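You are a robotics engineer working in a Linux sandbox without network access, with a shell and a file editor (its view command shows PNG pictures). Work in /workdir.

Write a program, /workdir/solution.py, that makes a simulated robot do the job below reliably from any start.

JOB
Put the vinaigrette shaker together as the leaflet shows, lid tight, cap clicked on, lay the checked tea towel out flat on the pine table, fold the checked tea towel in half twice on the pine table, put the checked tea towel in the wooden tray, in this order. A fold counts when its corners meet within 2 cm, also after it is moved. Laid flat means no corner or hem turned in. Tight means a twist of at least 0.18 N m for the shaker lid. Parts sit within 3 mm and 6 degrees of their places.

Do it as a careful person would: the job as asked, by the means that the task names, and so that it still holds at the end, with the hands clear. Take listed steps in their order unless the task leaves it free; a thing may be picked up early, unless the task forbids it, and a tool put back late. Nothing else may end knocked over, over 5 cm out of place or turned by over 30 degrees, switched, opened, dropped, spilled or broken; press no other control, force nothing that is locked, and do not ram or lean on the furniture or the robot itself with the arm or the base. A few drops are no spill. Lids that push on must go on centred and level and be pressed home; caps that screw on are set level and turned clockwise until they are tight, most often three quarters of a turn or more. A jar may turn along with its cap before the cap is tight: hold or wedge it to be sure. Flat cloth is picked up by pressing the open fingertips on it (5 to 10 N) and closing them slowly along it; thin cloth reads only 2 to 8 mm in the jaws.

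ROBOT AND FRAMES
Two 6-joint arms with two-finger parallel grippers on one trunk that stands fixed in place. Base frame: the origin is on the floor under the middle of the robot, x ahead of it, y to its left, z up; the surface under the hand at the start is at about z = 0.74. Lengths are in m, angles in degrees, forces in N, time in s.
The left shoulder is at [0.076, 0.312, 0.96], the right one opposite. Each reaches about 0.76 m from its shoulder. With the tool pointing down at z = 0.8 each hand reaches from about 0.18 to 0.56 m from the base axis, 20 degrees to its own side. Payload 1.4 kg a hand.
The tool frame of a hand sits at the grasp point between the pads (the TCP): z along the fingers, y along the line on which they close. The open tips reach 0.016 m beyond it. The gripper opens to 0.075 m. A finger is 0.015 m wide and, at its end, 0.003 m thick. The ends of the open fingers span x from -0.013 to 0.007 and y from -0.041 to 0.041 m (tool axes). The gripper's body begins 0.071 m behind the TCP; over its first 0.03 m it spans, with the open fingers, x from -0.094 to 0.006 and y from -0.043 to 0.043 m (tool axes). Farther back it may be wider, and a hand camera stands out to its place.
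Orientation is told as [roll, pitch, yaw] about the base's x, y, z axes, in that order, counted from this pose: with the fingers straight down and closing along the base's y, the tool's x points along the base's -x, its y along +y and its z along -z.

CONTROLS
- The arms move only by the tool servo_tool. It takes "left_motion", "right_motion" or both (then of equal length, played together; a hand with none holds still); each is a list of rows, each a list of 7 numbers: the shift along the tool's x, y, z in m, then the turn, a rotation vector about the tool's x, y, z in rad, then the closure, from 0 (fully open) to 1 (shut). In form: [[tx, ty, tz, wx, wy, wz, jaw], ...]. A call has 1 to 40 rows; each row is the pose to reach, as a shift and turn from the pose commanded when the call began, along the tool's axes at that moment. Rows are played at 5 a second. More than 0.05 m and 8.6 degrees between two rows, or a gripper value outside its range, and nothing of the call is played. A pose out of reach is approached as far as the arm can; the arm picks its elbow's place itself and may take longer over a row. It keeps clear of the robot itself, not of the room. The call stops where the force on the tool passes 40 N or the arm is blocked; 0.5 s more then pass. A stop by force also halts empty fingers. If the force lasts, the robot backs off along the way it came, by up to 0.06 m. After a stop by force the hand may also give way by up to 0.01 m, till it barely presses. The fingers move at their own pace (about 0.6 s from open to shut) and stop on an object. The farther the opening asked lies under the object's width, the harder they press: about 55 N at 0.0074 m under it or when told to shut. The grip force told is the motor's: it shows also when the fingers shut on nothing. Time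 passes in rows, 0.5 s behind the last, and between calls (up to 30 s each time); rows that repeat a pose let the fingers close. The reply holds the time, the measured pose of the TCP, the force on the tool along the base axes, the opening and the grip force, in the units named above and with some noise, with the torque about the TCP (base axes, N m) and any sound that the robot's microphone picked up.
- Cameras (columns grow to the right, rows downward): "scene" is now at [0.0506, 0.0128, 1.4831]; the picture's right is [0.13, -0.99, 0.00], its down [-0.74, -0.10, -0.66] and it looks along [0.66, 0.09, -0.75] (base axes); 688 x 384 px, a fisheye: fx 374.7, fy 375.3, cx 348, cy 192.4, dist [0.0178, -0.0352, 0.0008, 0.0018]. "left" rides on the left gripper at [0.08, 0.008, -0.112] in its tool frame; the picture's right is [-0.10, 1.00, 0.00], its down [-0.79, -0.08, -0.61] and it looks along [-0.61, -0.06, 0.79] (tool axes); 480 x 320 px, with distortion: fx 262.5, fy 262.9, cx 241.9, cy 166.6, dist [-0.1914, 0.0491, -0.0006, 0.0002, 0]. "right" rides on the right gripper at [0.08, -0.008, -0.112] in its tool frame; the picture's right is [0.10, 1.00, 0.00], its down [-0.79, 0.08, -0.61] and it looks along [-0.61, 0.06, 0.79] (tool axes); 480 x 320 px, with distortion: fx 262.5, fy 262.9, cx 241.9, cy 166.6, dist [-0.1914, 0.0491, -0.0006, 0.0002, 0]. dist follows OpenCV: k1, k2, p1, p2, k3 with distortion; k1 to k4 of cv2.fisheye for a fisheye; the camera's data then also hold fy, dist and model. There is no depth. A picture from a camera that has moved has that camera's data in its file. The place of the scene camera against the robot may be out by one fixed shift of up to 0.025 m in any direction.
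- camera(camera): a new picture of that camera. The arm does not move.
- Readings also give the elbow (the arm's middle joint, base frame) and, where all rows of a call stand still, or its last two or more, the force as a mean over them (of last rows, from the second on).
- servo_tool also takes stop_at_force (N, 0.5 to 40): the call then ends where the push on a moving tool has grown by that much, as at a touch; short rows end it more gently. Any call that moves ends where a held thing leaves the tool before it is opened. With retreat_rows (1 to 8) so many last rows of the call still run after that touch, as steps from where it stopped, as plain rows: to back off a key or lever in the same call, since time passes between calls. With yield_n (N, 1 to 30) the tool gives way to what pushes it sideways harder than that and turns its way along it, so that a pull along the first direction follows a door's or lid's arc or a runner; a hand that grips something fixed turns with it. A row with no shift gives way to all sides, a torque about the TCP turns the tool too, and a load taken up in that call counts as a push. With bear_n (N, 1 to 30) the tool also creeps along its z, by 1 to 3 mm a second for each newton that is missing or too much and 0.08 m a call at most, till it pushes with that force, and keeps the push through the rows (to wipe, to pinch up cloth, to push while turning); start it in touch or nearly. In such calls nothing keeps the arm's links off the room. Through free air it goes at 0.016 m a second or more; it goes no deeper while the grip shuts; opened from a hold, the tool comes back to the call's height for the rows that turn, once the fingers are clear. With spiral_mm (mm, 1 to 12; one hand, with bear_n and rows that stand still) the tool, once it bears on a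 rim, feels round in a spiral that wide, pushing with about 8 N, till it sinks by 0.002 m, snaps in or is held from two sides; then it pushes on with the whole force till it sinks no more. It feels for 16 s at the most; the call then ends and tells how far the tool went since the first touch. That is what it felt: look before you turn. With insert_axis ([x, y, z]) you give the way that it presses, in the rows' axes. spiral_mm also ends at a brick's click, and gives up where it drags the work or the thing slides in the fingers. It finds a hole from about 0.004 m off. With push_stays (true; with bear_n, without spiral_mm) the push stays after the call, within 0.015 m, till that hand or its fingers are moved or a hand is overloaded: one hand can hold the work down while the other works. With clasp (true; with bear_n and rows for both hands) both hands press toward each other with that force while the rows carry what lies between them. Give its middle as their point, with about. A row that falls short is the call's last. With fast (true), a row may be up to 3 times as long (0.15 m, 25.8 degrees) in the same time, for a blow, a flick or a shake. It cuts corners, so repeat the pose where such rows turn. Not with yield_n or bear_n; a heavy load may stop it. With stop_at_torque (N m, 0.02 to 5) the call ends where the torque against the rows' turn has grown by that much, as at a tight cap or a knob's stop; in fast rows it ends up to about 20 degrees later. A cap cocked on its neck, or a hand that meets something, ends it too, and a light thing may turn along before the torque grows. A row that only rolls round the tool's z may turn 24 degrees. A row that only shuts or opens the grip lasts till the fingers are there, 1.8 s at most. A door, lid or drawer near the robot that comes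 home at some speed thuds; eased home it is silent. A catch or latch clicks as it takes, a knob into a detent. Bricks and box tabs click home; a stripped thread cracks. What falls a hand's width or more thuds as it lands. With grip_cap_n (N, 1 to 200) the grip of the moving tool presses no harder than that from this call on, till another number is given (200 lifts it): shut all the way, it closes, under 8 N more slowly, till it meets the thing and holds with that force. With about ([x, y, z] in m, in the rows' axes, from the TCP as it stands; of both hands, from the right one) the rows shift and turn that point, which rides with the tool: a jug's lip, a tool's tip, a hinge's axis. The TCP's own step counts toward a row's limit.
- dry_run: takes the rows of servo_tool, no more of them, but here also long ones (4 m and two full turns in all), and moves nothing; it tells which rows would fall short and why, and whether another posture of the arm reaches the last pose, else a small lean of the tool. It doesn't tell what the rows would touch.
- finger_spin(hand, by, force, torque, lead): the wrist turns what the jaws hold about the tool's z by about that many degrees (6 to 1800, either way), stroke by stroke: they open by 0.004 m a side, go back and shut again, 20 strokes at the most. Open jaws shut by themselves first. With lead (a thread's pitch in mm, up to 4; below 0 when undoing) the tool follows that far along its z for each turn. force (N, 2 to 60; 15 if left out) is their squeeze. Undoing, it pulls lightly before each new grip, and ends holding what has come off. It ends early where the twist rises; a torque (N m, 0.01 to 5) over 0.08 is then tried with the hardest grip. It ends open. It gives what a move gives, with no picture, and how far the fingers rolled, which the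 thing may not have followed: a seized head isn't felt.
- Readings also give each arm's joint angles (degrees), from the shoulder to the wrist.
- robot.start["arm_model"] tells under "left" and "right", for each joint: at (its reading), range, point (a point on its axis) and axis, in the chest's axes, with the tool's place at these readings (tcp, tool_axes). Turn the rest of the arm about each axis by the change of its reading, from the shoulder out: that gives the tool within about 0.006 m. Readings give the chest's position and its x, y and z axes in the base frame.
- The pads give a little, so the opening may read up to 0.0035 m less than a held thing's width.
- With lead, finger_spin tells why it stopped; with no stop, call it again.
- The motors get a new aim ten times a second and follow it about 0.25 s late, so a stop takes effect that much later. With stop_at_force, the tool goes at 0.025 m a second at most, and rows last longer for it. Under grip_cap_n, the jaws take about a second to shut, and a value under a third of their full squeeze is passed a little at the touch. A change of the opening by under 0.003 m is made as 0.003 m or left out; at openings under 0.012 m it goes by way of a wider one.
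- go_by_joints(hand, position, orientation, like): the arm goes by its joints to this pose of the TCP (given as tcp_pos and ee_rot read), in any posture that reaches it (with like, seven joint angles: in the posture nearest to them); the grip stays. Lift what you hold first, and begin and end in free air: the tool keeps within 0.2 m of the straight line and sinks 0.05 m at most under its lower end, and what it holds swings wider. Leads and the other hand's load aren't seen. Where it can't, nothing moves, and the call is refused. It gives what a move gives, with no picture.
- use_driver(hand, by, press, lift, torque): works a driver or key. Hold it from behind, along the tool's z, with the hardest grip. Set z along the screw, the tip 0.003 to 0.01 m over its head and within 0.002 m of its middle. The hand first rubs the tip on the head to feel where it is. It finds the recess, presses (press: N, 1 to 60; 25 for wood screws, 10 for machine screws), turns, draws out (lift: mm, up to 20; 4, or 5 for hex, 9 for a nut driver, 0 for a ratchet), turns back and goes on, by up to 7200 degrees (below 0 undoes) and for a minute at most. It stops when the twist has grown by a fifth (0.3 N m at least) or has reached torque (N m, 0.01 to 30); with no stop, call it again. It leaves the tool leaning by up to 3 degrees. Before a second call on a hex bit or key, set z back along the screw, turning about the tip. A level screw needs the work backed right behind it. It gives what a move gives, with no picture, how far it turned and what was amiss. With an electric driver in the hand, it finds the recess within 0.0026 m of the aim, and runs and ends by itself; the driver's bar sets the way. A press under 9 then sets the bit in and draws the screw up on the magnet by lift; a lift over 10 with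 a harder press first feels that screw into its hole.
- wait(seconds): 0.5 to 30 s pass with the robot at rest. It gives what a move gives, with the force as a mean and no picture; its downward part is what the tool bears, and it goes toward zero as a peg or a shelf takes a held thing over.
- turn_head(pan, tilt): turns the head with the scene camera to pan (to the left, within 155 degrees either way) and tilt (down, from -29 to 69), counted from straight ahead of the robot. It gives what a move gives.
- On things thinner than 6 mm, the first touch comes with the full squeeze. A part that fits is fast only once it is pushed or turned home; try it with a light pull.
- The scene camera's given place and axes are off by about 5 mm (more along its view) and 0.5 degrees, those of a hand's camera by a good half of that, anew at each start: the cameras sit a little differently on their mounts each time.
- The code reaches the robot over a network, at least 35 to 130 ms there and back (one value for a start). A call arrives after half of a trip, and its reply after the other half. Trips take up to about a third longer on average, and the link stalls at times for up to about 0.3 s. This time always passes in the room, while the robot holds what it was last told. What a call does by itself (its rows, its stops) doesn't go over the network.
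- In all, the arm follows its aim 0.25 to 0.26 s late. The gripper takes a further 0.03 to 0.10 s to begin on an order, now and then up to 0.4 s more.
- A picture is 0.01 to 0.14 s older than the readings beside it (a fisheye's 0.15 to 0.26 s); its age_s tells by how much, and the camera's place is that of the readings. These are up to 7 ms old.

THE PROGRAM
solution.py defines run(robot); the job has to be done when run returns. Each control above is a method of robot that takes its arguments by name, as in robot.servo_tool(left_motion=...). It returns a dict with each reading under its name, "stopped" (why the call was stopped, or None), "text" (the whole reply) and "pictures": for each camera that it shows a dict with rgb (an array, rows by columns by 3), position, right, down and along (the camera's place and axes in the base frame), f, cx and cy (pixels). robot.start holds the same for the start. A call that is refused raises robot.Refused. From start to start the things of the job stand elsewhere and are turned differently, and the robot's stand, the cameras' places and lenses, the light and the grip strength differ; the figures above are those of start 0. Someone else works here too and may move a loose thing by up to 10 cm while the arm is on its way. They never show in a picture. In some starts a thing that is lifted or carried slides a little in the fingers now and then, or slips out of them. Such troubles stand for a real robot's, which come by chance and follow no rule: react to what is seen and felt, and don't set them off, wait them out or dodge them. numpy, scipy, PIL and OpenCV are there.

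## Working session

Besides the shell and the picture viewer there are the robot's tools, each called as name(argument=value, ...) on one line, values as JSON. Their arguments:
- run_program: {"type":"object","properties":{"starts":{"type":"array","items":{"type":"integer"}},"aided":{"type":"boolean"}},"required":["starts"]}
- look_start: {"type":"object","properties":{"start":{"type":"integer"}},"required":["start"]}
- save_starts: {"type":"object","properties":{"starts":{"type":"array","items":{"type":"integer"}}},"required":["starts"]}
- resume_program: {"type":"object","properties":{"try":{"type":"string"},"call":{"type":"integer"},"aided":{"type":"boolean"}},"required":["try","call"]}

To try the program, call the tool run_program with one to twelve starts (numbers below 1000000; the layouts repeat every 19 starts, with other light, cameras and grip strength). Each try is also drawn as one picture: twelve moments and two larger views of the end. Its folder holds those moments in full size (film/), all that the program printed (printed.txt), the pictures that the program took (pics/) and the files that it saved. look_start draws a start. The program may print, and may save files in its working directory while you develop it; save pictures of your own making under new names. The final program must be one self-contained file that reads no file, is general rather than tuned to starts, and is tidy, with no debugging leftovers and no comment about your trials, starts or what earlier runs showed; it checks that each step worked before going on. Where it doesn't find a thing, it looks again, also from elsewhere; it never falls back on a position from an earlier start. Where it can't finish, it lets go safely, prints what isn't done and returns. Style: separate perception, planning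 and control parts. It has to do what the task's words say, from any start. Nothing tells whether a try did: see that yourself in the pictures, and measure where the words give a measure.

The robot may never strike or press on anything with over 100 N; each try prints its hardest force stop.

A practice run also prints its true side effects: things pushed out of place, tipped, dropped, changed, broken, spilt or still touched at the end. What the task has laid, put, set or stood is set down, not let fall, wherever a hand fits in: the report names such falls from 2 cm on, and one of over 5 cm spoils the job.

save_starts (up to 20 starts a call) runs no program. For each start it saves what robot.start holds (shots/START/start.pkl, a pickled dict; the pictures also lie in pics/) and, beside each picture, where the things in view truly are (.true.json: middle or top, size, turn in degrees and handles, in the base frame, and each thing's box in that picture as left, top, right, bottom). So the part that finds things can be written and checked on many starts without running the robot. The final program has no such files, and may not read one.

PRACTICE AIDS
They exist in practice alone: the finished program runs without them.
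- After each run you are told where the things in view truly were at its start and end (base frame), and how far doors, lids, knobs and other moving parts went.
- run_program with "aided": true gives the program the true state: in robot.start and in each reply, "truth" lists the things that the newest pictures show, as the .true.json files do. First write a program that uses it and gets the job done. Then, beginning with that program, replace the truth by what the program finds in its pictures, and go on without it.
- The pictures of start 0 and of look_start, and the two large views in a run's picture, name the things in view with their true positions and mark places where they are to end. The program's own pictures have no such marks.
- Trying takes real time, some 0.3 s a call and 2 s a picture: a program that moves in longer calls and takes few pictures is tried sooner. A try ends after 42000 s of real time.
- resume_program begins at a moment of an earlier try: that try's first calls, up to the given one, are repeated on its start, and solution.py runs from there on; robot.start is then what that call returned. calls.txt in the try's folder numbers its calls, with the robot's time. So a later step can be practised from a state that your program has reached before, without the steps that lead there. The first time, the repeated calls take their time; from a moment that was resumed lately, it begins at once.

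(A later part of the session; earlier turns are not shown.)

```bash
cd /workdir/dev; python3 v9.py 042_start62:382:440 4 0.72 s; grep -h "pressed\|pinched\|>" ../runs/042_start62/trace.txt | cut -c1-200
```

```text
[382, 392, 395, 407, 410, 412, 417, 418, 420, 429, 440]
[389] pressed [-0.464  2.765  2.996] 6.76 4
[392] pinched 0.002 0 holds c0 at [ -44. -214.  -19.]
[404] pressed [0.057 2.469 3.65 ] 6.12 4
[407] pinched 0.0024 0 holds c3 at [   1. -211.  -24.]
[425] pressed [ 1.986 -0.318  7.524] 2.72 0
[437] pressed [ 1.467 -1.424  7.157] 5.49 0
[440] pinched 0 77 holds c2 at [159. -17. -27.]
<run_path>.Dropped: the right hand has no hold on the towel
```

View /workdir/view/a.png

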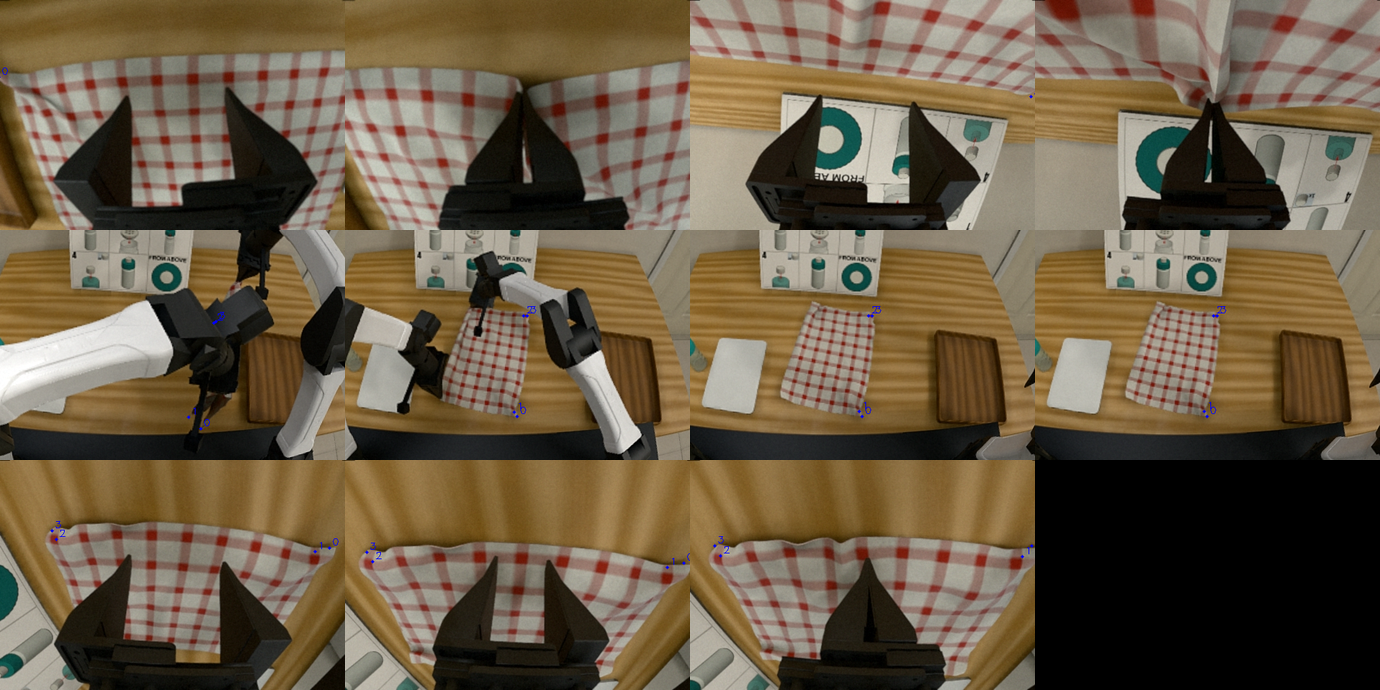

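```bash
cd /workdir/dev; cat > d9.py <<'E'
from fake import *
rig=FakeRig('030_start62','laid'); L,R=rig.arms
for a in rig.arms: a.errors=np.zeros(9)
def opts(arm,p,line,turns):
    o=[]
    for side,turn,pitch in itertools.product((0,180),turns,range(-40,49,8)):
        P=tips_at(vec(p,TABLE),tool_axes(line+side+turn,pitch)); q=arm.joints_for(P)
        if arm.chain.margin(q)>3 and body_gap(arm,q)>0.002 and platform_gap(P.to_base(BODY_POINTS))>0.005: o.append(((round(wrap(line+side+turn)),pitch),arm.chain.balls(q)))
    return o
def test(a,b,turns,arms=(L,R)):
    line=bearing(vec(a)-vec(b)); A,B=opts(arms[0],a,line,turns),opts(arms[1],b,line,turns)
    r=[((norm(x[1][:,None]-y[1])-Chain.RADII[:,None]-Chain.RADII).min(),x[0],y[0]) for x in A for y in B]; r.sort(key=lambda z:-z[0])
    return r and (round(1000*r[0][0]),)+r[0][1:]
if __name__=='__main__':
  for yaw in (0,-8):
    for y in (-0.15,-0.08,-0.02,0.02):
        c=vec(0.39 if yaw==0 else 0.41,y); u=heading(yaw)[:2]
        print(yaw,y,[test(c-u*0.15,c+u*0.155,t) for t in ((0,),(0,10,-10),(0,10,-10,20,-20),(0,10,-10,20,-20,30,-30))],'swap',test(c-u*0.15,c+u*0.155,(0,10,-10,20,-20),(R,L)))
E
python3 d9.py
```

```text
0 -0.15 [[], (4, (-170, 24), (10, 24)), (14, (-160, 24), (20, 32)), (35, (30, -24), (30, 24))] swap (-30, (-20, -24), (-20, 48))
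0 -0.08 [(-13, (0, -16), (0, 16)), (10, (-170, 24), (10, 24)), (23, (-160, 24), (20, 32)), (39, (30, -16), (30, 24))] swap (11, (-20, -16), (-20, 32))
0 -0.02 [(-15, (0, -16), (0, 24)), (3, (10, -16), (10, 24)), (29, (-160, 24), (20, 24)), (47, (-150, 24), (30, 32))] swap (35, (160, 24), (-20, 24))
0 0.02 [(-24, (0, -16), (0, 32)), (4, (10, -16), (10, 24)), (35, (-160, 24), (20, 24)), (51, (-150, 24), (30, 32))] swap (29, (160, 24), (-20, 24))
-8 -0.15 [(-3, (-8, -8), (-8, 24)), (33, (-178, 8), (2, 32)), (37, (-178, 8), (12, 32)), (44, (-178, 8), (22, 40))] swap []
-8 -0.08 [(5, (-8, -8), (-8, 24)), (18, (2, -8), (2, 24)), (50, (-168, 8), (12, 32)), (57, (-168, 8), (22, 40))] swap (37, (162, 8), (-28, 40))
-8 -0.02 [(11, (-8, -8), (-8, 24)), (25, (2, -8), (2, 24)), (63, (-168, 8), (12, 32)), (69, (-168, 8), (22, 40))] swap (27, (172, 8), (-28, 40))
-8 0.02 [(4, (-8, -8), (-8, 32)), (19, (2, -8), (2, 32)), (71, (-168, 8), (12, 32)), (78, (-168, 8), (22, 32))] swap (21, (172, 8), (-28, 40))
```

```bash
cd /workdir/dev; wc -l src/*; cat src/10_geometry.py
```

```text
   214 src/10_geometry.py
   256 src/20_view.py
   104 src/22_calibration.py
    69 src/23_layout.py
   364 src/24_parts.py
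   178 src/26_cloth.py
   304 src/30_planning.py
   106 src/32_cloth_planning.py
   255 src/40_control.py
    37 src/50_job.py
   343 src/52_shaker.py
   204 src/60_towel.py
  2434 total
"""Assembles the vinaigrette shaker, then lays out, folds and puts away the tea towel.

The file has five parts: geometry, perception (pictures to things), planning (things to
poses), control (poses to calls on the robot) and the job itself. Lengths are in metres,
angles in degrees, and poses are true ones: the readings are corrected by a calibration
that the robot makes at the start.
"""
import contextlib
import functools
import itertools
import math
import re
from dataclasses import dataclass, replace

import cv2
import numpy as np
from scipy import ndimage
from scipy.spatial import cKDTree
from scipy.spatial.transform import Rotation

TABLE = 0.74
UP = np.array([0.0, 0.0, 1.0])


class Trouble(Exception):
    """A step of the job did not work out."""


class Dropped(Trouble):
    """What a hand held has left it."""


# ======================================================================================
# Geometry
# ======================================================================================

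def vec(*parts):
    return np.hstack(parts).astype(float)


def norm(v):
    return np.linalg.norm(v, axis=-1)


def unit(v):
    return v / np.maximum(norm(v), 1e-12)[..., None]


def heading(angle):
    """The level unit vector at this angle from the base's x."""
    return vec(math.cos(math.radians(angle)), math.sin(math.radians(angle)), 0)


def bearing(v):
    return math.degrees(math.atan2(v[1], v[0]))


def wrap(angle, period=360):
    return (angle + period / 2) % period - period / 2


def angle_between(a, b):
    return math.degrees(math.acos(np.clip(unit(a) @ unit(b), -1, 1)))


def at_height(point, z):
    return vec(point[0], point[1], z)


def rotation(rotvec):
    """The matrix of a rotation vector given in degrees."""
    return cv2.Rodrigues(np.radians(np.asarray(rotvec, float)))[0]


def rotvec_of(matrix):
    return Rotation.from_matrix(matrix).as_rotvec(degrees=True)


def rotation_between(a, b):
    return rotation(unit(np.cross(a, b)) * angle_between(a, b))


def cross2(a, b):
    return a[..., 0] * b[..., 1] - a[..., 1] * b[..., 0]


FINGERS_DOWN = np.diag([-1.0, 1.0, -1.0])


def tool_axes(yaw, lean=0.0, toward=None):
    """Fingers down, turned by yaw, then their tips leant toward a bearing (yaw if none)."""
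    side = np.cross(heading(yaw if toward is None else toward), UP)
    return rotation(side * lean) @ rotation(UP * yaw) @ FINGERS_DOWN


@dataclass
class Pose:
    p: np.ndarray
    R: np.ndarray

    def shifted(self, shift):
        return Pose(self.p + shift, self.R)

    def raised(self, height):
        return self.shifted(UP * height)

    def backed(self, distance):
        return self.shifted(-self.R[:, 2] * distance)

    def turned(self, turn, about):
        return Pose(about + turn @ (self.p - about), turn @ self.R)

    def toward(self, other, share):
        return Pose(self.p + (other.p - self.p) * share,
                    self.R @ rotation(rotvec_of(self.R.T @ other.R) * share))

    def to_base(self, points):
        return self.p + points @ self.R.T

    def to_local(self, points):
        return (points - self.p) @ self.R

    def then(self, local):
        return Pose(self.to_base(local.p), self.R @ local.R)

    def inverse(self):
        return Pose(-self.p @ self.R, self.R.T)


class Chain:
    """The kinematics of one arm, with its joints' stiffness and friction."""

    LOW = np.array([-148.0, -88, 35, -88, -88, -118])
    HIGH = np.array([148.0, 118, 175, 88, 88, 118])
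    AXES = np.array([[0.0, 0, 1], [0, 1, 0], [0, 1, 0], [0, 1, 0], [0, 0, 1], [1, 0, 0]])
    LINKS = np.array([[0.02, 0, 0], [0, 0, 0.264], [0.245, 0, 0.06], [0.074, 0, 0], [0, 0, 0],
                      [0.1663, 0, -0.044]])
    ZERO = np.array([0.0, 0, 90, 0, 0, 0])
    FLANGE = np.array([[0.0, 0, 1], [0, 1, 0], [-1, 0, 0]])
    STIFFNESS = np.radians([80.0, 75, 80, 14, 10, 10])
    HAND_BALLS = np.array([[-0.044, 0, -0.125], [-0.044, 0, -0.085], [-0.035, 0, -0.045], [-0.015, 0, -0.005],
                           [0.08, 0, -0.112]])
    RADII = vec([0.06] * 2, [0.046] * 5, [0.065] * 3, 0.035, 0.055, 0.048, 0.04, 0.025, 0.025)

    def __init__(self, side):
        self.base = vec(0.06, 0.3 * side, 0.96)

    def frames(self, q):
        """The tool's pose, and a point on each joint's axis with that axis."""
        p, R, points, axes = self.base, np.eye(3), [], []
        for axis, angle, link in zip(self.AXES, q - self.ZERO, self.LINKS):
            points.append(p)
            axes.append(R @ axis)
            R = R @ rotation(axis * angle)
            p = p + R @ link
        return Pose(p, R @ self.FLANGE), np.array(points), np.array(axes)

    def forward(self, q):
        return self.frames(q)[0]

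    def balls(self, q):
        """The centres of the balls, of RADII, that enclose forearm, wrist and hand."""
        pose, points, axes = self.frames(q)
        return np.vstack([np.linspace(points[2], points[3], 8)[:7], np.linspace(points[3], points[4], 3),
                          points[4] + 0.07 * axes[4], pose.to_base(self.HAND_BALLS)])

    def inverse(self, pose):
        """The joint angles for a pose, or None where it is too far away."""
        wrist = pose.p - pose.R @ vec(0.044, 0, 0.1663) - self.base
        pan = bearing(wrist)
        local = rotation(-UP * pan) @ pose.R
        yaw = math.asin(min(max(local[1, 2], -1), 1))
        pitch = math.atan2(-local[2, 2], local[0, 2])
        hand = rotation((0, math.degrees(pitch), 0)) @ rotation(UP * math.degrees(yaw))
        rest = hand.T @ local @ self.FLANGE.T
        out = math.hypot(wrist[0], wrist[1]) - 0.02 - 0.074 * math.cos(pitch)
        up = wrist[2] + 0.074 * math.sin(pitch)
        upper, fore = 0.264, math.hypot(0.245, 0.06)
        cosine = (out * out + up * up - upper * upper - fore * fore) / (2 * upper * fore)
        if abs(cosine) > 1:
            return None
        bend = math.acos(cosine)
        shoulder = math.atan2(out, up) - math.atan2(fore * math.sin(bend), upper + fore * cosine)
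        elbow = bend + math.atan2(0.06, 0.245)
        return np.degrees([math.radians(pan), shoulder, elbow, pitch - shoulder - elbow + math.pi / 2,
                           yaw, math.atan2(rest[2, 1], rest[1, 1])])

    def true_pose(self, q, errors):
        """Where the tool is at a reading, given six joint offsets and the base's shift (mm)."""
        return self.forward(q + errors[:6] + self._sag(q)).shifted(errors[6:9] / 1000)

    def reading_for(self, pose, errors):
        q = self.inverse(pose.shifted(-errors[6:9] / 1000))
        return None if q is None else q - errors[:6] - self._sag(q - errors[:6])

    @staticmethod
    def _sag(q):
        """The wrist droops as the hand is held out."""
        return vec(0, 0, 0, 0.65 * math.sin(math.radians(q[1] + q[2] + q[3])), 0, 0)

    def margin(self, q):
        return -99.0 if q is None else min((q - self.LOW).min(), (self.HIGH - q).min())

    def deflection(self, q, force):
        """How far the joints' aims have to lead for the tool to push with this force."""
        pose, points, axes = self.frames(q)
        return np.cross(axes, pose.p - points) @ force / self.STIFFNESS

    def play(self, q):
        """How far each joint trails its aim by friction. The shoulder's grows with its load."""
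        pose, points, axes = self.frames(q)
        lever = np.cross(points[[2, 3, 5]] - points[1], -UP) @ axes[1]
        load = abs(lever @ (10.8, 7.1, 13.0))
        return vec(0.42, 0.33 + 0.11 * load, 0.88, 0.85, 0.7, 0.8)
```

```bash
cd /workdir/dev; cat src/26_cloth.py
```

```text
CLOTH = Grid((0.15, 0.72), (-0.76, 0.5), 0.002)
CLOTH_LEVEL = TABLE + 0.002
CHECK = 0.04


@dataclass
class Corner:
    """A corner of the cloth's outline: its tip, its bisector and the angle between its sides."""
    tip: np.ndarray
    inward: np.ndarray
    angle: float = 90


def contour_of(mask, grid):
    """The outline of a mask, anticlockwise, with a point every millimetre."""
    contours, _ = cv2.findContours(mask.astype(np.uint8), cv2.RETR_EXTERNAL, cv2.CHAIN_APPROX_NONE)
    if not contours or cv2.contourArea(max(contours, key=len)) * grid.cell ** 2 < 4e-4:
        return np.zeros((0, 2))
    points = ndimage.gaussian_filter1d(grid.place(max(contours, key=len)[:, 0, ::-1]), 1.2, axis=0, mode="wrap")
    points = np.vstack([points, points[:1]])
    marks = np.r_[0, np.cumsum(norm(np.diff(points, axis=0)))]
    points = np.array([np.interp(np.arange(0, marks[-1], 0.001), marks, column) for column in points.T]).T
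    return points if cross2(points, np.roll(points, -1, 0)).sum() > 0 else points[::-1]


def line_through(points):
    """A point on the line that fits the points best, and its direction from first to last."""
    way = np.linalg.svd(points - points.mean(0), full_matrices=False)[2][0]
    return points.mean(0), way * np.sign(way @ (points[-1] - points[0]))


def corners_of(contour, reach=35, bluntest=135):
    """The jutting corners of a contour, judged by `reach` millimetres of each side."""
    if len(contour) < 3 * reach:
        return []
    back, ahead = (unit(np.roll(contour, shift, 0) - contour) for shift in (reach, -reach))
    angles = np.degrees(np.arctan2(cross2(ahead, back), (ahead * back).sum(1))) % 360
    corners = []
    for index in np.flatnonzero((angles == ndimage.minimum_filter1d(angles, reach + 1, mode="wrap")) & (angles < bluntest)):
        (a, u), (b, v) = (line_through(contour.take(index + way * np.arange(6, reach + 1), 0, mode="wrap"))
                          for way in (1, -1))
        tip = a + u * cross2(b - a, v) / max(cross2(u, v), 1e-6)
        if norm(tip - contour[index]) > 0.008:
            tip, u, v = contour[index], ahead[index], back[index]
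        corners.append(Corner(vec(tip, TABLE), vec(unit(u + v), 0), angle_between(u, v)))
    return corners


def checks_in(red, mask, grid):
    """The middles of the red squares in which the towel's stripes cross."""
    red = ndimage.gaussian_filter(red, 0.0028 / grid.cell)
    peaks = np.argwhere((red == ndimage.maximum_filter(red, round(0.016 / grid.cell) | 1)) & mask & (red > 0.2))
    peaks = peaks[((peaks > 0) & (peaks < np.array(red.shape) - 1)).all(1)]
    if not len(peaks):
        return np.zeros((0, 2))
    peaks = peaks[red[tuple(peaks.T)] > 0.62 * np.percentile(red[tuple(peaks.T)], 80)]
    middle = red[tuple(peaks.T)]
    sides = np.array([[red[tuple((peaks + way * step).T)] for step in np.eye(2, dtype=int)] for way in (-1, 1)])
    return grid.place(peaks + ((sides[1] - sides[0]) / np.maximum(4 * middle - 2 * sides.sum(0), 1e-6)).T)


class Weave:
    """A run of checks that belong to one unbroken piece of the cloth, grown from one of them.

    `weft` holds their places on the cloth itself and `points` those on the table.
    """

    def __init__(self, checks, seed, yaw, slack=0.007):
        self.weft, self.points = np.zeros((0, 2)), np.zeros((0, 2))
        if not len(checks):
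            return
        tree, self.axes = cKDTree(checks), np.array([heading(yaw)[:2], heading(yaw + 90)[:2]])
        taken = {(0, 0): tree.query(seed[:2])[1]}
        while len(taken) > len(self.points):
            self.weft, self.points = CHECK * np.array(list(taken)), checks[list(taken.values())]
            for cell in sorted({(i + a, j + b) for i, j in taken for a, b in ((1, 0), (-1, 0), (0, 1), (0, -1))} - set(taken)):
                miss, index = tree.query(self.place(CHECK * vec(cell)))
                if miss < slack and index not in taken.values():
                    taken[cell] = index

    def _near(self, spot):
        """The affine map from the cloth to the table that holds about a spot on the cloth."""
        offsets = self.weft - spot
        weights = 1 / (1 + (norm(offsets) / 0.05) ** 4)
        design = np.c_[offsets, np.ones(len(offsets))]
        stiff = np.diag([1, 1, 0]) * 2e-4 * weights.max()
        return np.linalg.solve(design.T * weights @ design + stiff,
                               design.T * weights @ self.points + stiff[:, :2] @ self.axes)

    def place(self, spot):
        """Where a spot of the cloth lies on the table."""
        return self._near(spot)[2]

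    def spot(self, place):
        """Which spot of the cloth lies at a place on the table."""
        spot = self.weft[np.argmin(norm(self.points - place[:2]))]
        for _ in range(2):
            local = self._near(spot)
            spot = spot + np.linalg.solve(local[:2].T, place[:2] - local[2])
        return spot


class Cloth:
    """The towel as one view shows it, taken to lie on the table."""

    def __init__(self, view, layout, grid=CLOTH):
        colours = Colours(view)
        self.grid, self.mask = grid, layout.towel(view, grid)
        self.contour = contour_of(self.mask, grid)
        self.area = self.mask.sum() * grid.cell ** 2
        self.checks = checks_in(view.from_above(colours.red, grid, CLOTH_LEVEL), self.mask, grid)
        shown = view.from_above((~colours.dark).astype(np.float32), grid) > 0.9
        shown[[0, -1]] = shown[:, [0, -1]] = False
        shown = grown(shown, -round(0.01 / grid.cell))
        self.corners = [corner for corner in corners_of(self.contour)
                        if ndimage.map_coordinates(shown, grid.cells(corner.tip)[:, None], order=0)[0]]

    def corner_near(self, guess, within):
        """The corner that is most like an expected one, or None."""
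        return best((norm(corner.tip - guess.tip) + angle_between(corner.inward, guess.inward) / 3000, corner)
                    for corner in self.corners
                    if norm(corner.tip - guess.tip) < within and angle_between(corner.inward, guess.inward) < 60)

    def tip_toward(self, way, near=None, within=1.0):
        """The part of the outline that juts out farthest this way, or None."""
        points = self.contour if near is None else self.contour[norm(self.contour - near[:2]) < within]
        if not len(points):
            return None
        tip = vec(points[np.argmax(points @ way[:2])], TABLE)
        cells = self.grid.points(TABLE)[self.mask]
        return Corner(tip, unit(cells[norm(cells - tip) < 0.035].mean(0) - tip))

    def weave_at(self, corner, slack=0.007):
        """The checks that run on from a corner, along its sides."""
        return Weave(self.checks, corner.tip + 0.035 * corner.inward, bearing(corner.inward) - 45, slack)


def weave_yaw(checks, about):
    """The bearing of the stripes that run nearest to the bearing `about`."""
    pairs = cKDTree(checks).query_pairs(1.15 * CHECK, output_type="ndarray")
    steps = (checks[pairs[:, 1]] - checks[pairs[:, 0]]) @ (1, 1j)
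    return about + wrap(np.angle((steps ** 4).sum(), deg=True) / 4 - about, 90)


class Sheet:
    """Cloth that lies as a rectangle, open or folded, measured on the weave of its top layer."""

    def __init__(self, cloth, yaw):
        if len(cloth.checks) < 9:
            raise Trouble("the towel's checks do not show")
        self.cloth, self.yaw = cloth, weave_yaw(cloth.checks, yaw)
        self.weave = Weave(cloth.checks, cloth.checks.mean(0), self.yaw)
        rim = np.array([self.weave.spot(point) for point in cloth.contour[::3]])
        low, high = np.percentile(rim, (4, 96), axis=0)
        shares = (2 * rim - low - high) / (high - low)
        low, high = np.array([[np.median(rim[side * shares[:, axis] >= abs(shares).max(1), axis]) for axis in (0, 1)]
                              for side in (-1, 1)])
        self.middle, self.size = (low + high) / 2, high - low
        self.rim = rim - self.middle

    def at(self, along, across):
        """Where the spot lies that is so far from the middle, along the stripes of `yaw` and to their left."""
        return vec(self.weave.place(self.middle + (along, across)), TABLE)

    def seen_again(self, point, cloth):
        """Where a point of the sheet lies in a closer view of the cloth, or None if that view differs."""
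        near = self.weave.points[norm(self.weave.points - point[:2]) < 0.075]
        if min(len(near), len(cloth.checks)) < 3:
            return None
        shifts = cloth.checks[cKDTree(cloth.checks).query(near)[1]] - near
        alike = shifts[norm(shifts - np.median(shifts, axis=0)) < 0.004]
        return point + vec(alike.mean(0), 0) if len(alike) >= 3 else None


def patch(point, reach=0.1):
    return Grid((point[0] - reach, point[0] + reach), (point[1] - reach, point[1] + reach), 0.001)
```

```bash
cd /workdir/dev; cat src/30_planning.py src/32_cloth_planning.py
```

```text
# ======================================================================================
# Planning
# ======================================================================================

WIDEST = 0.075
OVERHEAD = 0.935
PLATFORM_FRONT, PLATFORM_TOP = 0.137, 0.89


def box_points(x, y, z):
    """Points all over the faces of a box, given its three ranges."""
    points = np.stack(np.meshgrid(*(np.linspace(*span, int((span[1] - span[0]) / 0.012) + 2) for span in (x, y, z))), -1)
    inner = np.zeros(points.shape[:3], bool)
    inner[1:-1, 1:-1, 1:-1] = True
    return points[~inner]


BODY_POINTS = np.vstack([box_points((-0.095, 0.012), (-0.08, 0.08), (-0.16, -0.066)),
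                         box_points((0.02, 0.095), (-0.022, 0.022), (-0.14, -0.097))])


def gripper_points(gap):
    """Points on the gripper, in the tool frame. Each finger is a wedge that widens backward."""
    fingers = []
    for z in np.arange(0.016, -0.066, -0.008):
        back = np.interp(z, (-0.065, -0.022, 0, 0.016), (-0.09, -0.04, -0.02, -0.009))
        for x in np.linspace(back, 0.006, int(-back / 0.009) + 2):
            fingers += [(x, side * (gap / 2 + out), z) for side in (-1, 1) for out in (0, 0.003 + 0.28 * (0.016 - z))]
    return np.vstack([fingers, BODY_POINTS])


def platform_gap(points):
    return np.maximum(points[:, 0] - PLATFORM_FRONT, points[:, 2] - PLATFORM_TOP).min()


class Room:
    """What a gripper has to keep clear of."""

    def __init__(self, layout, parts, heap=True):
        heights = layout.heights * (layout.heights > BOARD_HEIGHT)
        if heap:
            depth = WORKTOP.cell * ndimage.distance_transform_edt(layout.heap)
            heights = np.maximum(heights, np.minimum(2 * depth, 0.075))
        self.layout = layout
        points = np.vstack([WORKTOP.points(TABLE + heights)[heights > 0]] + [part.surface() for part in parts])
        self.tree, self.plan = cKDTree(points), cKDTree(points[:, :2])

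    def distance(self, points):
        """How far the nearest of the points is from anything but the table, up to 3 cm."""
        return min(self.tree.query(points, distance_upper_bound=0.03)[0].min(), platform_gap(points), 0.03)

    def clearance(self, pose, gap):
        """The same for a gripper. Its fingertips may come near the table, the rest of it not."""
        local = gripper_points(gap)
        points = pose.to_base(local)
        over = points[:, 2] - TABLE - BOARD_HEIGHT * (self.layout.board.distance(points) < 0)
        return min(self.distance(points), (over + 0.008 * (local[:, 2] > -0.01)).min())

    def elbow_room(self, places):
        """The level distance of places from the nearest thing."""
        return self.plan.query(np.asarray(places)[..., :2])[0]


def body_gap(arm, q):
    """How much room the arm has before the robot keeps it from its own platform and trunk."""
    x, y, z = arm.chain.balls(q).T
    beyond = np.array([[x - 0.181, z - 0.854], [x, abs(y) - 0.2]])
    return (np.linalg.norm(np.maximum(beyond, 0), axis=1) - Chain.RADII).min()


def arm_gap(arms, poses):
    """The room between the two arms at {arm: Pose}; an arm that is not named stays where it is."""
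    postures = {arm: arm.joints_for(poses[arm]) if arm in poses else arm.goal for arm in arms}
    balls = [arm.chain.balls(q) for arm, q in postures.items()]
    hands = [arm.chain.forward(q).to_base(BODY_POINTS[::3]) for arm, q in postures.items()]
    return min((norm(balls[0][:, None] - balls[1]) - Chain.RADII[:, None] - Chain.RADII).min(),
               cKDTree(hands[0]).query(hands[1], distance_upper_bound=0.1)[0].min())


def leant_into_reach(arm, pose, margin=5, about=None):
    """The pose, leant about its TCP or another point no more than it takes for the arm to reach it; or None."""
    side = np.cross(heading(arm.outward(pose.p)), UP)
    for lean in sorted(range(-39, 121, 3), key=abs):
        leant = pose.turned(rotation(side * lean), pose.p if about is None else about)
        if arm.margin(leant) > margin:
            return leant
    return None


def reaching(arm, point, yaw=None, lean=0.0):
    """A pose at a point, as near to this yaw and outward lean as the arm can do."""
    out = arm.outward(point)
    yaw = out if yaw is None else out + np.clip(wrap(yaw - out), -100, 100)
    pose = leant_into_reach(arm, Pose(vec(point), tool_axes(yaw, lean, out)))
    if pose is None:
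        raise Trouble(f"the {arm.name} arm does not reach {np.round(point, 2)}")
    return pose


def overhead(arm, pose, height=OVERHEAD):
    """The pose, raised to a height at which the hand passes over everything."""
    raised = Pose(at_height(pose.p, max(pose.p[2], height)), pose.R)
    return leant_into_reach(arm, raised) or reaching(arm, raised.p)


def parking(arm):
    return Pose(vec(0.2, 0.5 * arm.side, 1.0), tool_axes(40 * arm.side, 10))


def board_viewpoints(arm, board):
    """Poses, high over the parts, from which a hand's camera sees the board in varied ways."""
    x, y = board.centre
    if arm.side > 0:
        places = [(0.24, y + 0.02, 0.94, 0), (x - 0.02, y + 0.09, 0.94, -80), (0.44, y - 0.02, 0.95, -110),
                  (x - 0.02, y - 0.09, 0.94, 75), (0.26, y - 0.17, 0.97, 40), (0.40, y - 0.2, 0.96, 70)]
    else:
        places = [(0.23, y - 0.17, 0.96, 25), (0.26, y - 0.24, 0.94, 65), (0.36, y - 0.20, 0.95, 95),
                  (0.42, y - 0.27, 0.93, 125), (0.34, y - 0.36, 0.98, 90)]
    return [reaching(arm, vec(point), yaw) for *point, yaw in places]


def tray_viewpoints(arm, tray):
    x, y = tray.centre
    places = [(x + 0.02, y - 0.02, 0.95, 40), (x + 0.09, y, 0.96, -10), (x, y - 0.03, 0.95, -95)]
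    return [reaching(arm, vec(point), yaw) for *point, yaw in places]


def search_viewpoints(arm, board, wide):
    """Poses from which the camera covers where the parts may be; `wide` gives other ones."""
    y = board.centre[1]
    if wide:
        places = [(0.3, y + 0.16, 1.0, 30), (0.48, y + 0.1, 0.97, -60), (0.5, y - 0.1, 0.97, 0),
                  (0.42, y - 0.27, 0.97, -30), (0.27, y - 0.25, 0.97, -100), (0.27, y - 0.05, 0.97, 60)]
    else:
        places = [(0.3, y + 0.05, 0.97, -60), (0.47, y, 0.96, -20), (0.45, y - 0.17, 0.96, -40), (0.3, y - 0.17, 0.97, 30)]
    return [reaching(arm, vec(point), yaw) for *point, yaw in places]


def close_viewpoints(arm, part, room):
    """Two poses from which the camera sees a part from close by and from different sides."""
    point = vec(np.clip(part.middle[0], 0.26, 0.5), part.middle[1], max(part.surface()[:, 2].max() + 0.07, 0.86))
    poses = []
    for turn in (-45, 45):
        choices = [reaching(arm, point + UP * rise, arm.outward(point) + turn) for rise in (0, 0.04, 0.08)]
        poses.append(next((pose for pose in choices if room.clearance(pose, WIDEST) > 0.025), choices[-1]))
    return poses


@dataclass
class Grasp:
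    """How a kind of part is taken: the TCP's height over its foot, and the squeeze."""
    height: float
    force: float


GRASPS = {BOTTLE: Grasp(0.105, 35), STRAINER: Grasp(0.0245, 20), LID: Grasp(0.02, 45), CAP: Grasp(0.02, 40),
          SHAKER: Grasp(LID_SEAT + 0.02, 45)}


def gap_for(kind):
    return min(2 * kind.radius + 0.022, WIDEST)


def awkwardness(arm, pose, room, gap, rise=0.04):
    """The cost of a pose that is come at from above; infinite where it can't be used."""
    poses = (pose, pose.raised(rise))
    margin = min(arm.margin(each) for each in poses)
    clearance = min(room.clearance(each, gap) for each in poses) if margin > 3 else 0
    if clearance < 0.005:
        return math.inf
    q = arm.joints_for(pose)
    spare = body_gap(arm, q)
    if spare < -0.004:
        return math.inf
    return 3 * max(1 - margin / 15, 0) + 4 * max(1 - clearance / 0.02, 0) + 4 * max(1 - spare / 0.015, 0) + abs(q[5]) / 120


def best(options):
    """The choice of the cheapest (cost, choice), or None if none can be used."""
    cost, choice = min(options, key=lambda option: option[0], default=(math.inf, None))
    return choice if cost < math.inf else None


def spun(pose, angle):
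    return Pose(pose.p, pose.R @ rotation(UP * angle))


def plan_grasp(arm, part, room):
    """The tool's pose for taking a part that stands or leans, or None."""
    options, gap = [], gap_for(part.kind)
    for lean, spin in itertools.product((0, -10, 10, -20, 20, 30), range(0, 360, 15)):
        tips = Pose(UP * (GRASPS[part.kind].height - 0.01), tool_axes(0, lean))
        pose = spun(part.pose, spin).then(tips.backed(0.01))
        options.append((awkwardness(arm, pose, room, gap) + abs(lean) / 8 + 8 * abs(pose.R[2, 1]), pose))
    return best(options)


def plan_placing(arm, grip, goal, room, roll=None):
    """The tool's pose that puts a part, held at `grip` in the tool frame, in the place of `goal`.

    The part is round, so the tool may be anywhere about its axis: by choice at this wrist roll.
    """
    options = []
    for spin in range(0, 360, 5):
        pose = spun(goal.pose, spin).then(grip.inverse())
        cost = awkwardness(arm, pose, room, gap_for(goal.kind))
        if roll is not None and cost < math.inf:
            cost += abs(arm.joints_for(pose)[5] - roll) / 8
        options.append((cost, pose))
    return best(options)


def free_places(arm, room, radius, clear):
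    """Level places, in easy reach, for a foot of this radius, with their costs: `clear` off all else is best."""
    layout = room.layout
    points = Grid((0.27, 0.52), (-0.15, 0.55), 0.01).points(TABLE).reshape(-1, 3)
    edge, space = layout.board.distance(points), room.elbow_room(points)
    points[edge < 0, 2] += BOARD_HEIGHT
    reach = norm((points - arm.chain.base)[:, :2])
    usable = (abs(edge) > radius + 0.012) & (space > radius + 0.025) & (reach < 0.42) & (reach > 0.26)
    usable &= layout.at(points, grown(layout.bare, -22)) > 0
    costs = 40 * np.maximum(clear - space, 0) + 8 * abs(reach - 0.34)
    return points[usable], costs[usable]


def plan_site(arm, room, bottle):
    """Where to stand the bottle for the work: on the pine by choice, where its rim shows best."""
    points, costs = free_places(arm, room, BOTTLE.radius, 0.11)
    left_of_board = points[:, 1] > room.layout.board.centre[1]
    costs = costs + 0.7 * (points[:, 2] > TABLE) + 0.7 * left_of_board + 2 * norm((points - bottle.middle)[:, :2])
    return best(zip(costs, points))


def plan_stand(arm, room):
    """Where the shaker is to end: beyond the board from where the towel will lie."""
    points, costs = free_places(arm, room, BOTTLE.radius, 0.11)
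    return best(zip(costs + 20 * abs(room.layout.board.centre[1] + 0.13 - points[:, 1]), points))


def standing(kind, foot):
    return Part(kind, Pose(vec(foot), np.eye(3)))


def lying_grasps(bottle, pitches, height):
    """Tool poses across a lying bottle; at a positive pitch the fingers point toward its foot."""
    for pitch, side in itertools.product(pitches, (0, 180)):
        way = bearing(-bottle.axis)
        yield pitch, Pose(bottle.at(height), tool_axes(way + side, pitch, way))


def plan_raising(arm, bottle, site, room):
    """A grasp on the lying bottle with which it can be stood on the site, or None."""
    options = []
    for pitch, pose in lying_grasps(bottle, range(30, 61, 10), 0.07):
        cost = awkwardness(arm, pose, room, WIDEST)
        if cost < math.inf and plan_placing(arm, pose.inverse().then(bottle.pose), standing(BOTTLE, site), room):
            options.append((cost + abs(pitch - 50) / 20, pose))
    return best(options)


def plan_relaying(arm, bottle, site, room):
    """A grasp on the lying bottle, and the tool's pose that lays it where it can be raised."""
    grasps = sorted(((awkwardness(arm, pose, room, WIDEST) + abs(pitch) / 25, pose)
                     for pitch, pose in lying_grasps(bottle, range(-40, 41, 10), 0.06)), key=lambda option: option[0])
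    points, costs = free_places(arm, room, 0.045, 0.1)
    for (cost, grasp), point in itertools.product(grasps[:3], points[np.argsort(costs)][:60:6]):
        for turn in (90, -90, 120, -120, 150, -150, 180) if cost < math.inf else ():
            turned = rotation(UP * (arm.outward(point) + turn - bearing(bottle.axis)))
            shift = point + UP * BOTTLE.radius - bottle.middle
            pose, laid = (each.turned(turned, bottle.middle).shifted(shift) for each in (grasp, bottle.pose))
            laid = Part(BOTTLE, laid)
            level = len({room.layout.board.distance(laid.at(height)) < 0.005 for height in (0, 0.06, 0.12)}) == 1
            if (level and room.distance(laid.surface()) > 0.015 and awkwardness(arm, pose, room, WIDEST) < 4
                    and plan_raising(arm, laid, site, room)):
                return grasp, pose
    return None


STROKE, THREAD_PITCH = 105, 0.004
MEETING = vec(0.36, 0.22, 0.99)


def screwing_grasp(arm, point):
    """The pose at a point from which the wrist has its whole stroke to turn clockwise."""
    return reaching(arm, point, arm.outward(point) + STROKE)


def screwing(arm, centre, angle):
    """The poses that turn what the tool holds clockwise about an upright, as far as the arm can."""
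    poses = []
    for turned in np.linspace(0, angle, math.ceil(abs(angle) / 5) + 1)[1:]:
        pose = arm.target.turned(rotation(-UP * turned), centre).raised(-THREAD_PITCH * max(turned, 0) / 360)
        if arm.margin(pose) < 3:
            break
        poses.append(pose)
    return poses


def bottle_hold(arm, shaker):
    """The level pose in which this arm holds the bottle that hangs from its lid."""
    point = shaker.at(0.025)
    return Pose(point, tool_axes(arm.outward(point), 90))


TIPS = vec(-0.001, 0, 0.016)
USUAL_TOWEL = (0.34, 0.48)


def plan_spread(layout, size=USUAL_TOWEL):
    """Where the towel is to lie, with a long hem toward the robot: off the tray, and off the board if it can be."""
    options, paper = [], cKDTree(WORKTOP.points(0)[layout.leaflet][:, :2])
    tray, board = (slab.outline(0.02)[0] for slab in (layout.tray, layout.board))
    for y, yaw in itertools.product(np.arange(-0.25, 0.1, 0.005), range(-8, 9, 2)):
        near = 0.217 + size[1] / 2 * abs(heading(yaw)[1])
        spread = Slab(vec(near + size[0] / 2, y), yaw, size)
        wants = (3 * (0.03 - spread.distance(tray).min()), 0.025 - spread.distance(board).min(),
                 2 * (0.08 - paper.query(spread.outline(0.03)[0])[0].min()))
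        options.append((np.square(np.maximum(wants, 0)).sum() + (yaw / 300) ** 2 + (y / 30) ** 2, spread))
    return best(options)


def room_beyond(layout, spread):
    """How far from the middle of its place, away from the robot, the towel may hang without touching the leaflet."""
    paper = (WORKTOP.points(0)[layout.leaflet][:, :2] - spread.centre) @ spread.axes.T
    ahead = paper[abs(paper[:, 1]) < spread.size[1] / 2 + 0.02, 0]
    return min(ahead.min(initial=1.0) - 0.015, 0.615 - spread.centre[0])


def tips_at(point, axes):
    """The tool's pose in which the fingertips stand on a point."""
    return Pose(point - axes @ TIPS + UP * 0.007 * abs(axes[2, 0]), axes)


def yaw_of(pose):
    """The yaw that a tool would have if it were swung to point down."""
    return bearing(-(rotation_between(pose.R[:, 2], -UP) @ pose.R[:, 0]))


def holding(arm, point, yaw, lean=0.0):
    """A pose with the fingertips at a point, or as near to it as the arm gets. Far out, the hand leans more."""
    out = arm.outward(point)
    axes = tool_axes(out + np.clip(wrap(yaw - out), -105, 105), max(lean, np.interp(point[0], (0.45, 0.55), (0, 20))), out)
    for shift, tilt in itertools.product(sorted(np.arange(-0.05, 0.051, 0.01), key=abs), range(0, 41, 8)):
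        tips, tilted = point + heading(out) * shift, rotation((0, tilt, 0)) @ axes
        pose = leant_into_reach(arm, Pose(tips - tilted @ TIPS, tilted), about=tips)
        if pose and body_gap(arm, arm.joints_for(pose)) > 0.004 and platform_gap(pose.to_base(BODY_POINTS)) > 0.008:
            return pose
    raise Trouble(f"the {arm.name} arm does not reach {np.round(point, 2)}")


def swinging(start, end, share):
    """A pose between two others, such that the fingertips go straight."""
    axes = start.toward(end, share).R
    return Pose(start.to_base(TIPS) * (1 - share) + end.to_base(TIPS) * share - axes @ TIPS, axes)


def plan_carry(arms, tracks, least_lean=0):
    """The poses along {arm: [(point, yaw)]}, with the hands leant apart as far as the arms need."""
    @functools.cache
    def route(arm, lean):
        return [holding(arm, point, yaw, lean) for point, yaw in tracks[arm]]

    options = []
    for leans in sorted(itertools.product(range(least_lean, 46, 15), repeat=len(tracks)), key=sum):
        with contextlib.suppress(Trouble):
            routes = {arm: route(arm, lean) for arm, lean in zip(tracks, leans)}
            gap = min(arm_gap(arms, dict(zip(routes, poses))) for poses in zip(*routes.values()))
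            options.append((-min(gap, 0.025), routes))
            if gap > 0.025:
                break
    if not options:
        raise Trouble("the towel cannot be carried that way")
    trace("carry", leans, gap)  #DBG
    return {arm: [swinging(arm.target, poses[0], share) for share in (0.25, 0.5, 0.75)] + poses
            for arm, poses in best(options).items()}


def plan_pinch(arms, arm, point, yaws, room, gap):
    """A pose with both fingertips level on a point, at one of the yaws, a list of (cost, yaw); or None."""
    options, point = [], at_height(point, TABLE + BOARD_HEIGHT * (room.layout.board.distance(point) < gap / 3))
    for (cost, yaw), pitch in itertools.product(yaws, (0, 8, -8, 16, -16, 24, -24, 32, -32, 40, -40)):
        pose = tips_at(point, tool_axes(yaw, pitch))
        cost += abs(pitch) / 16 + awkwardness(arm, pose, room, gap)
        if cost < math.inf:
            spare = min(arm_gap(arms, {arm: each}) for each in (pose, pose.raised(0.04)))
            options.append((cost + 8 * max(1 - spare / 0.04, 0) if spare > 0.005 else math.inf, pose))
    return best(options)


def astride(corner, facing=None):
    """The yaws at which the fingers stand on either side of a corner; by choice with the camera
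    over the cloth if `facing` is true, and on the other side if it is false."""
    inward = bearing(corner.inward)
    return [(abs(turn) / 12 + 6 * (facing is not None and facing != (side == 180)), inward + side + turn)
            for side in (0, 180) for turn in (0, 15, -15, 30, -30, 45, -45)]


def laying(length):
    """The (distance, z) stations of a hand that lays hanging cloth of this length down without slack."""
    shares = ((0, 1.1), (0.07, 0.9), (0.27, 0.8), (0.54, 0.63), (0.82, 0.38), (0.97, 0.17))
    return [(ahead * length, TABLE + height * length) for ahead, height in shares]


def arch(start, end):
    """The way of a corner that is turned over like a page: half a circle."""
    middle, radius = (start + end) / 2, norm(end - start) / 2
    return [middle + (start - middle) * heading(angle)[0] + UP * 0.93 * radius * heading(angle)[1]
            for angle in range(30, 181, 15)]
```

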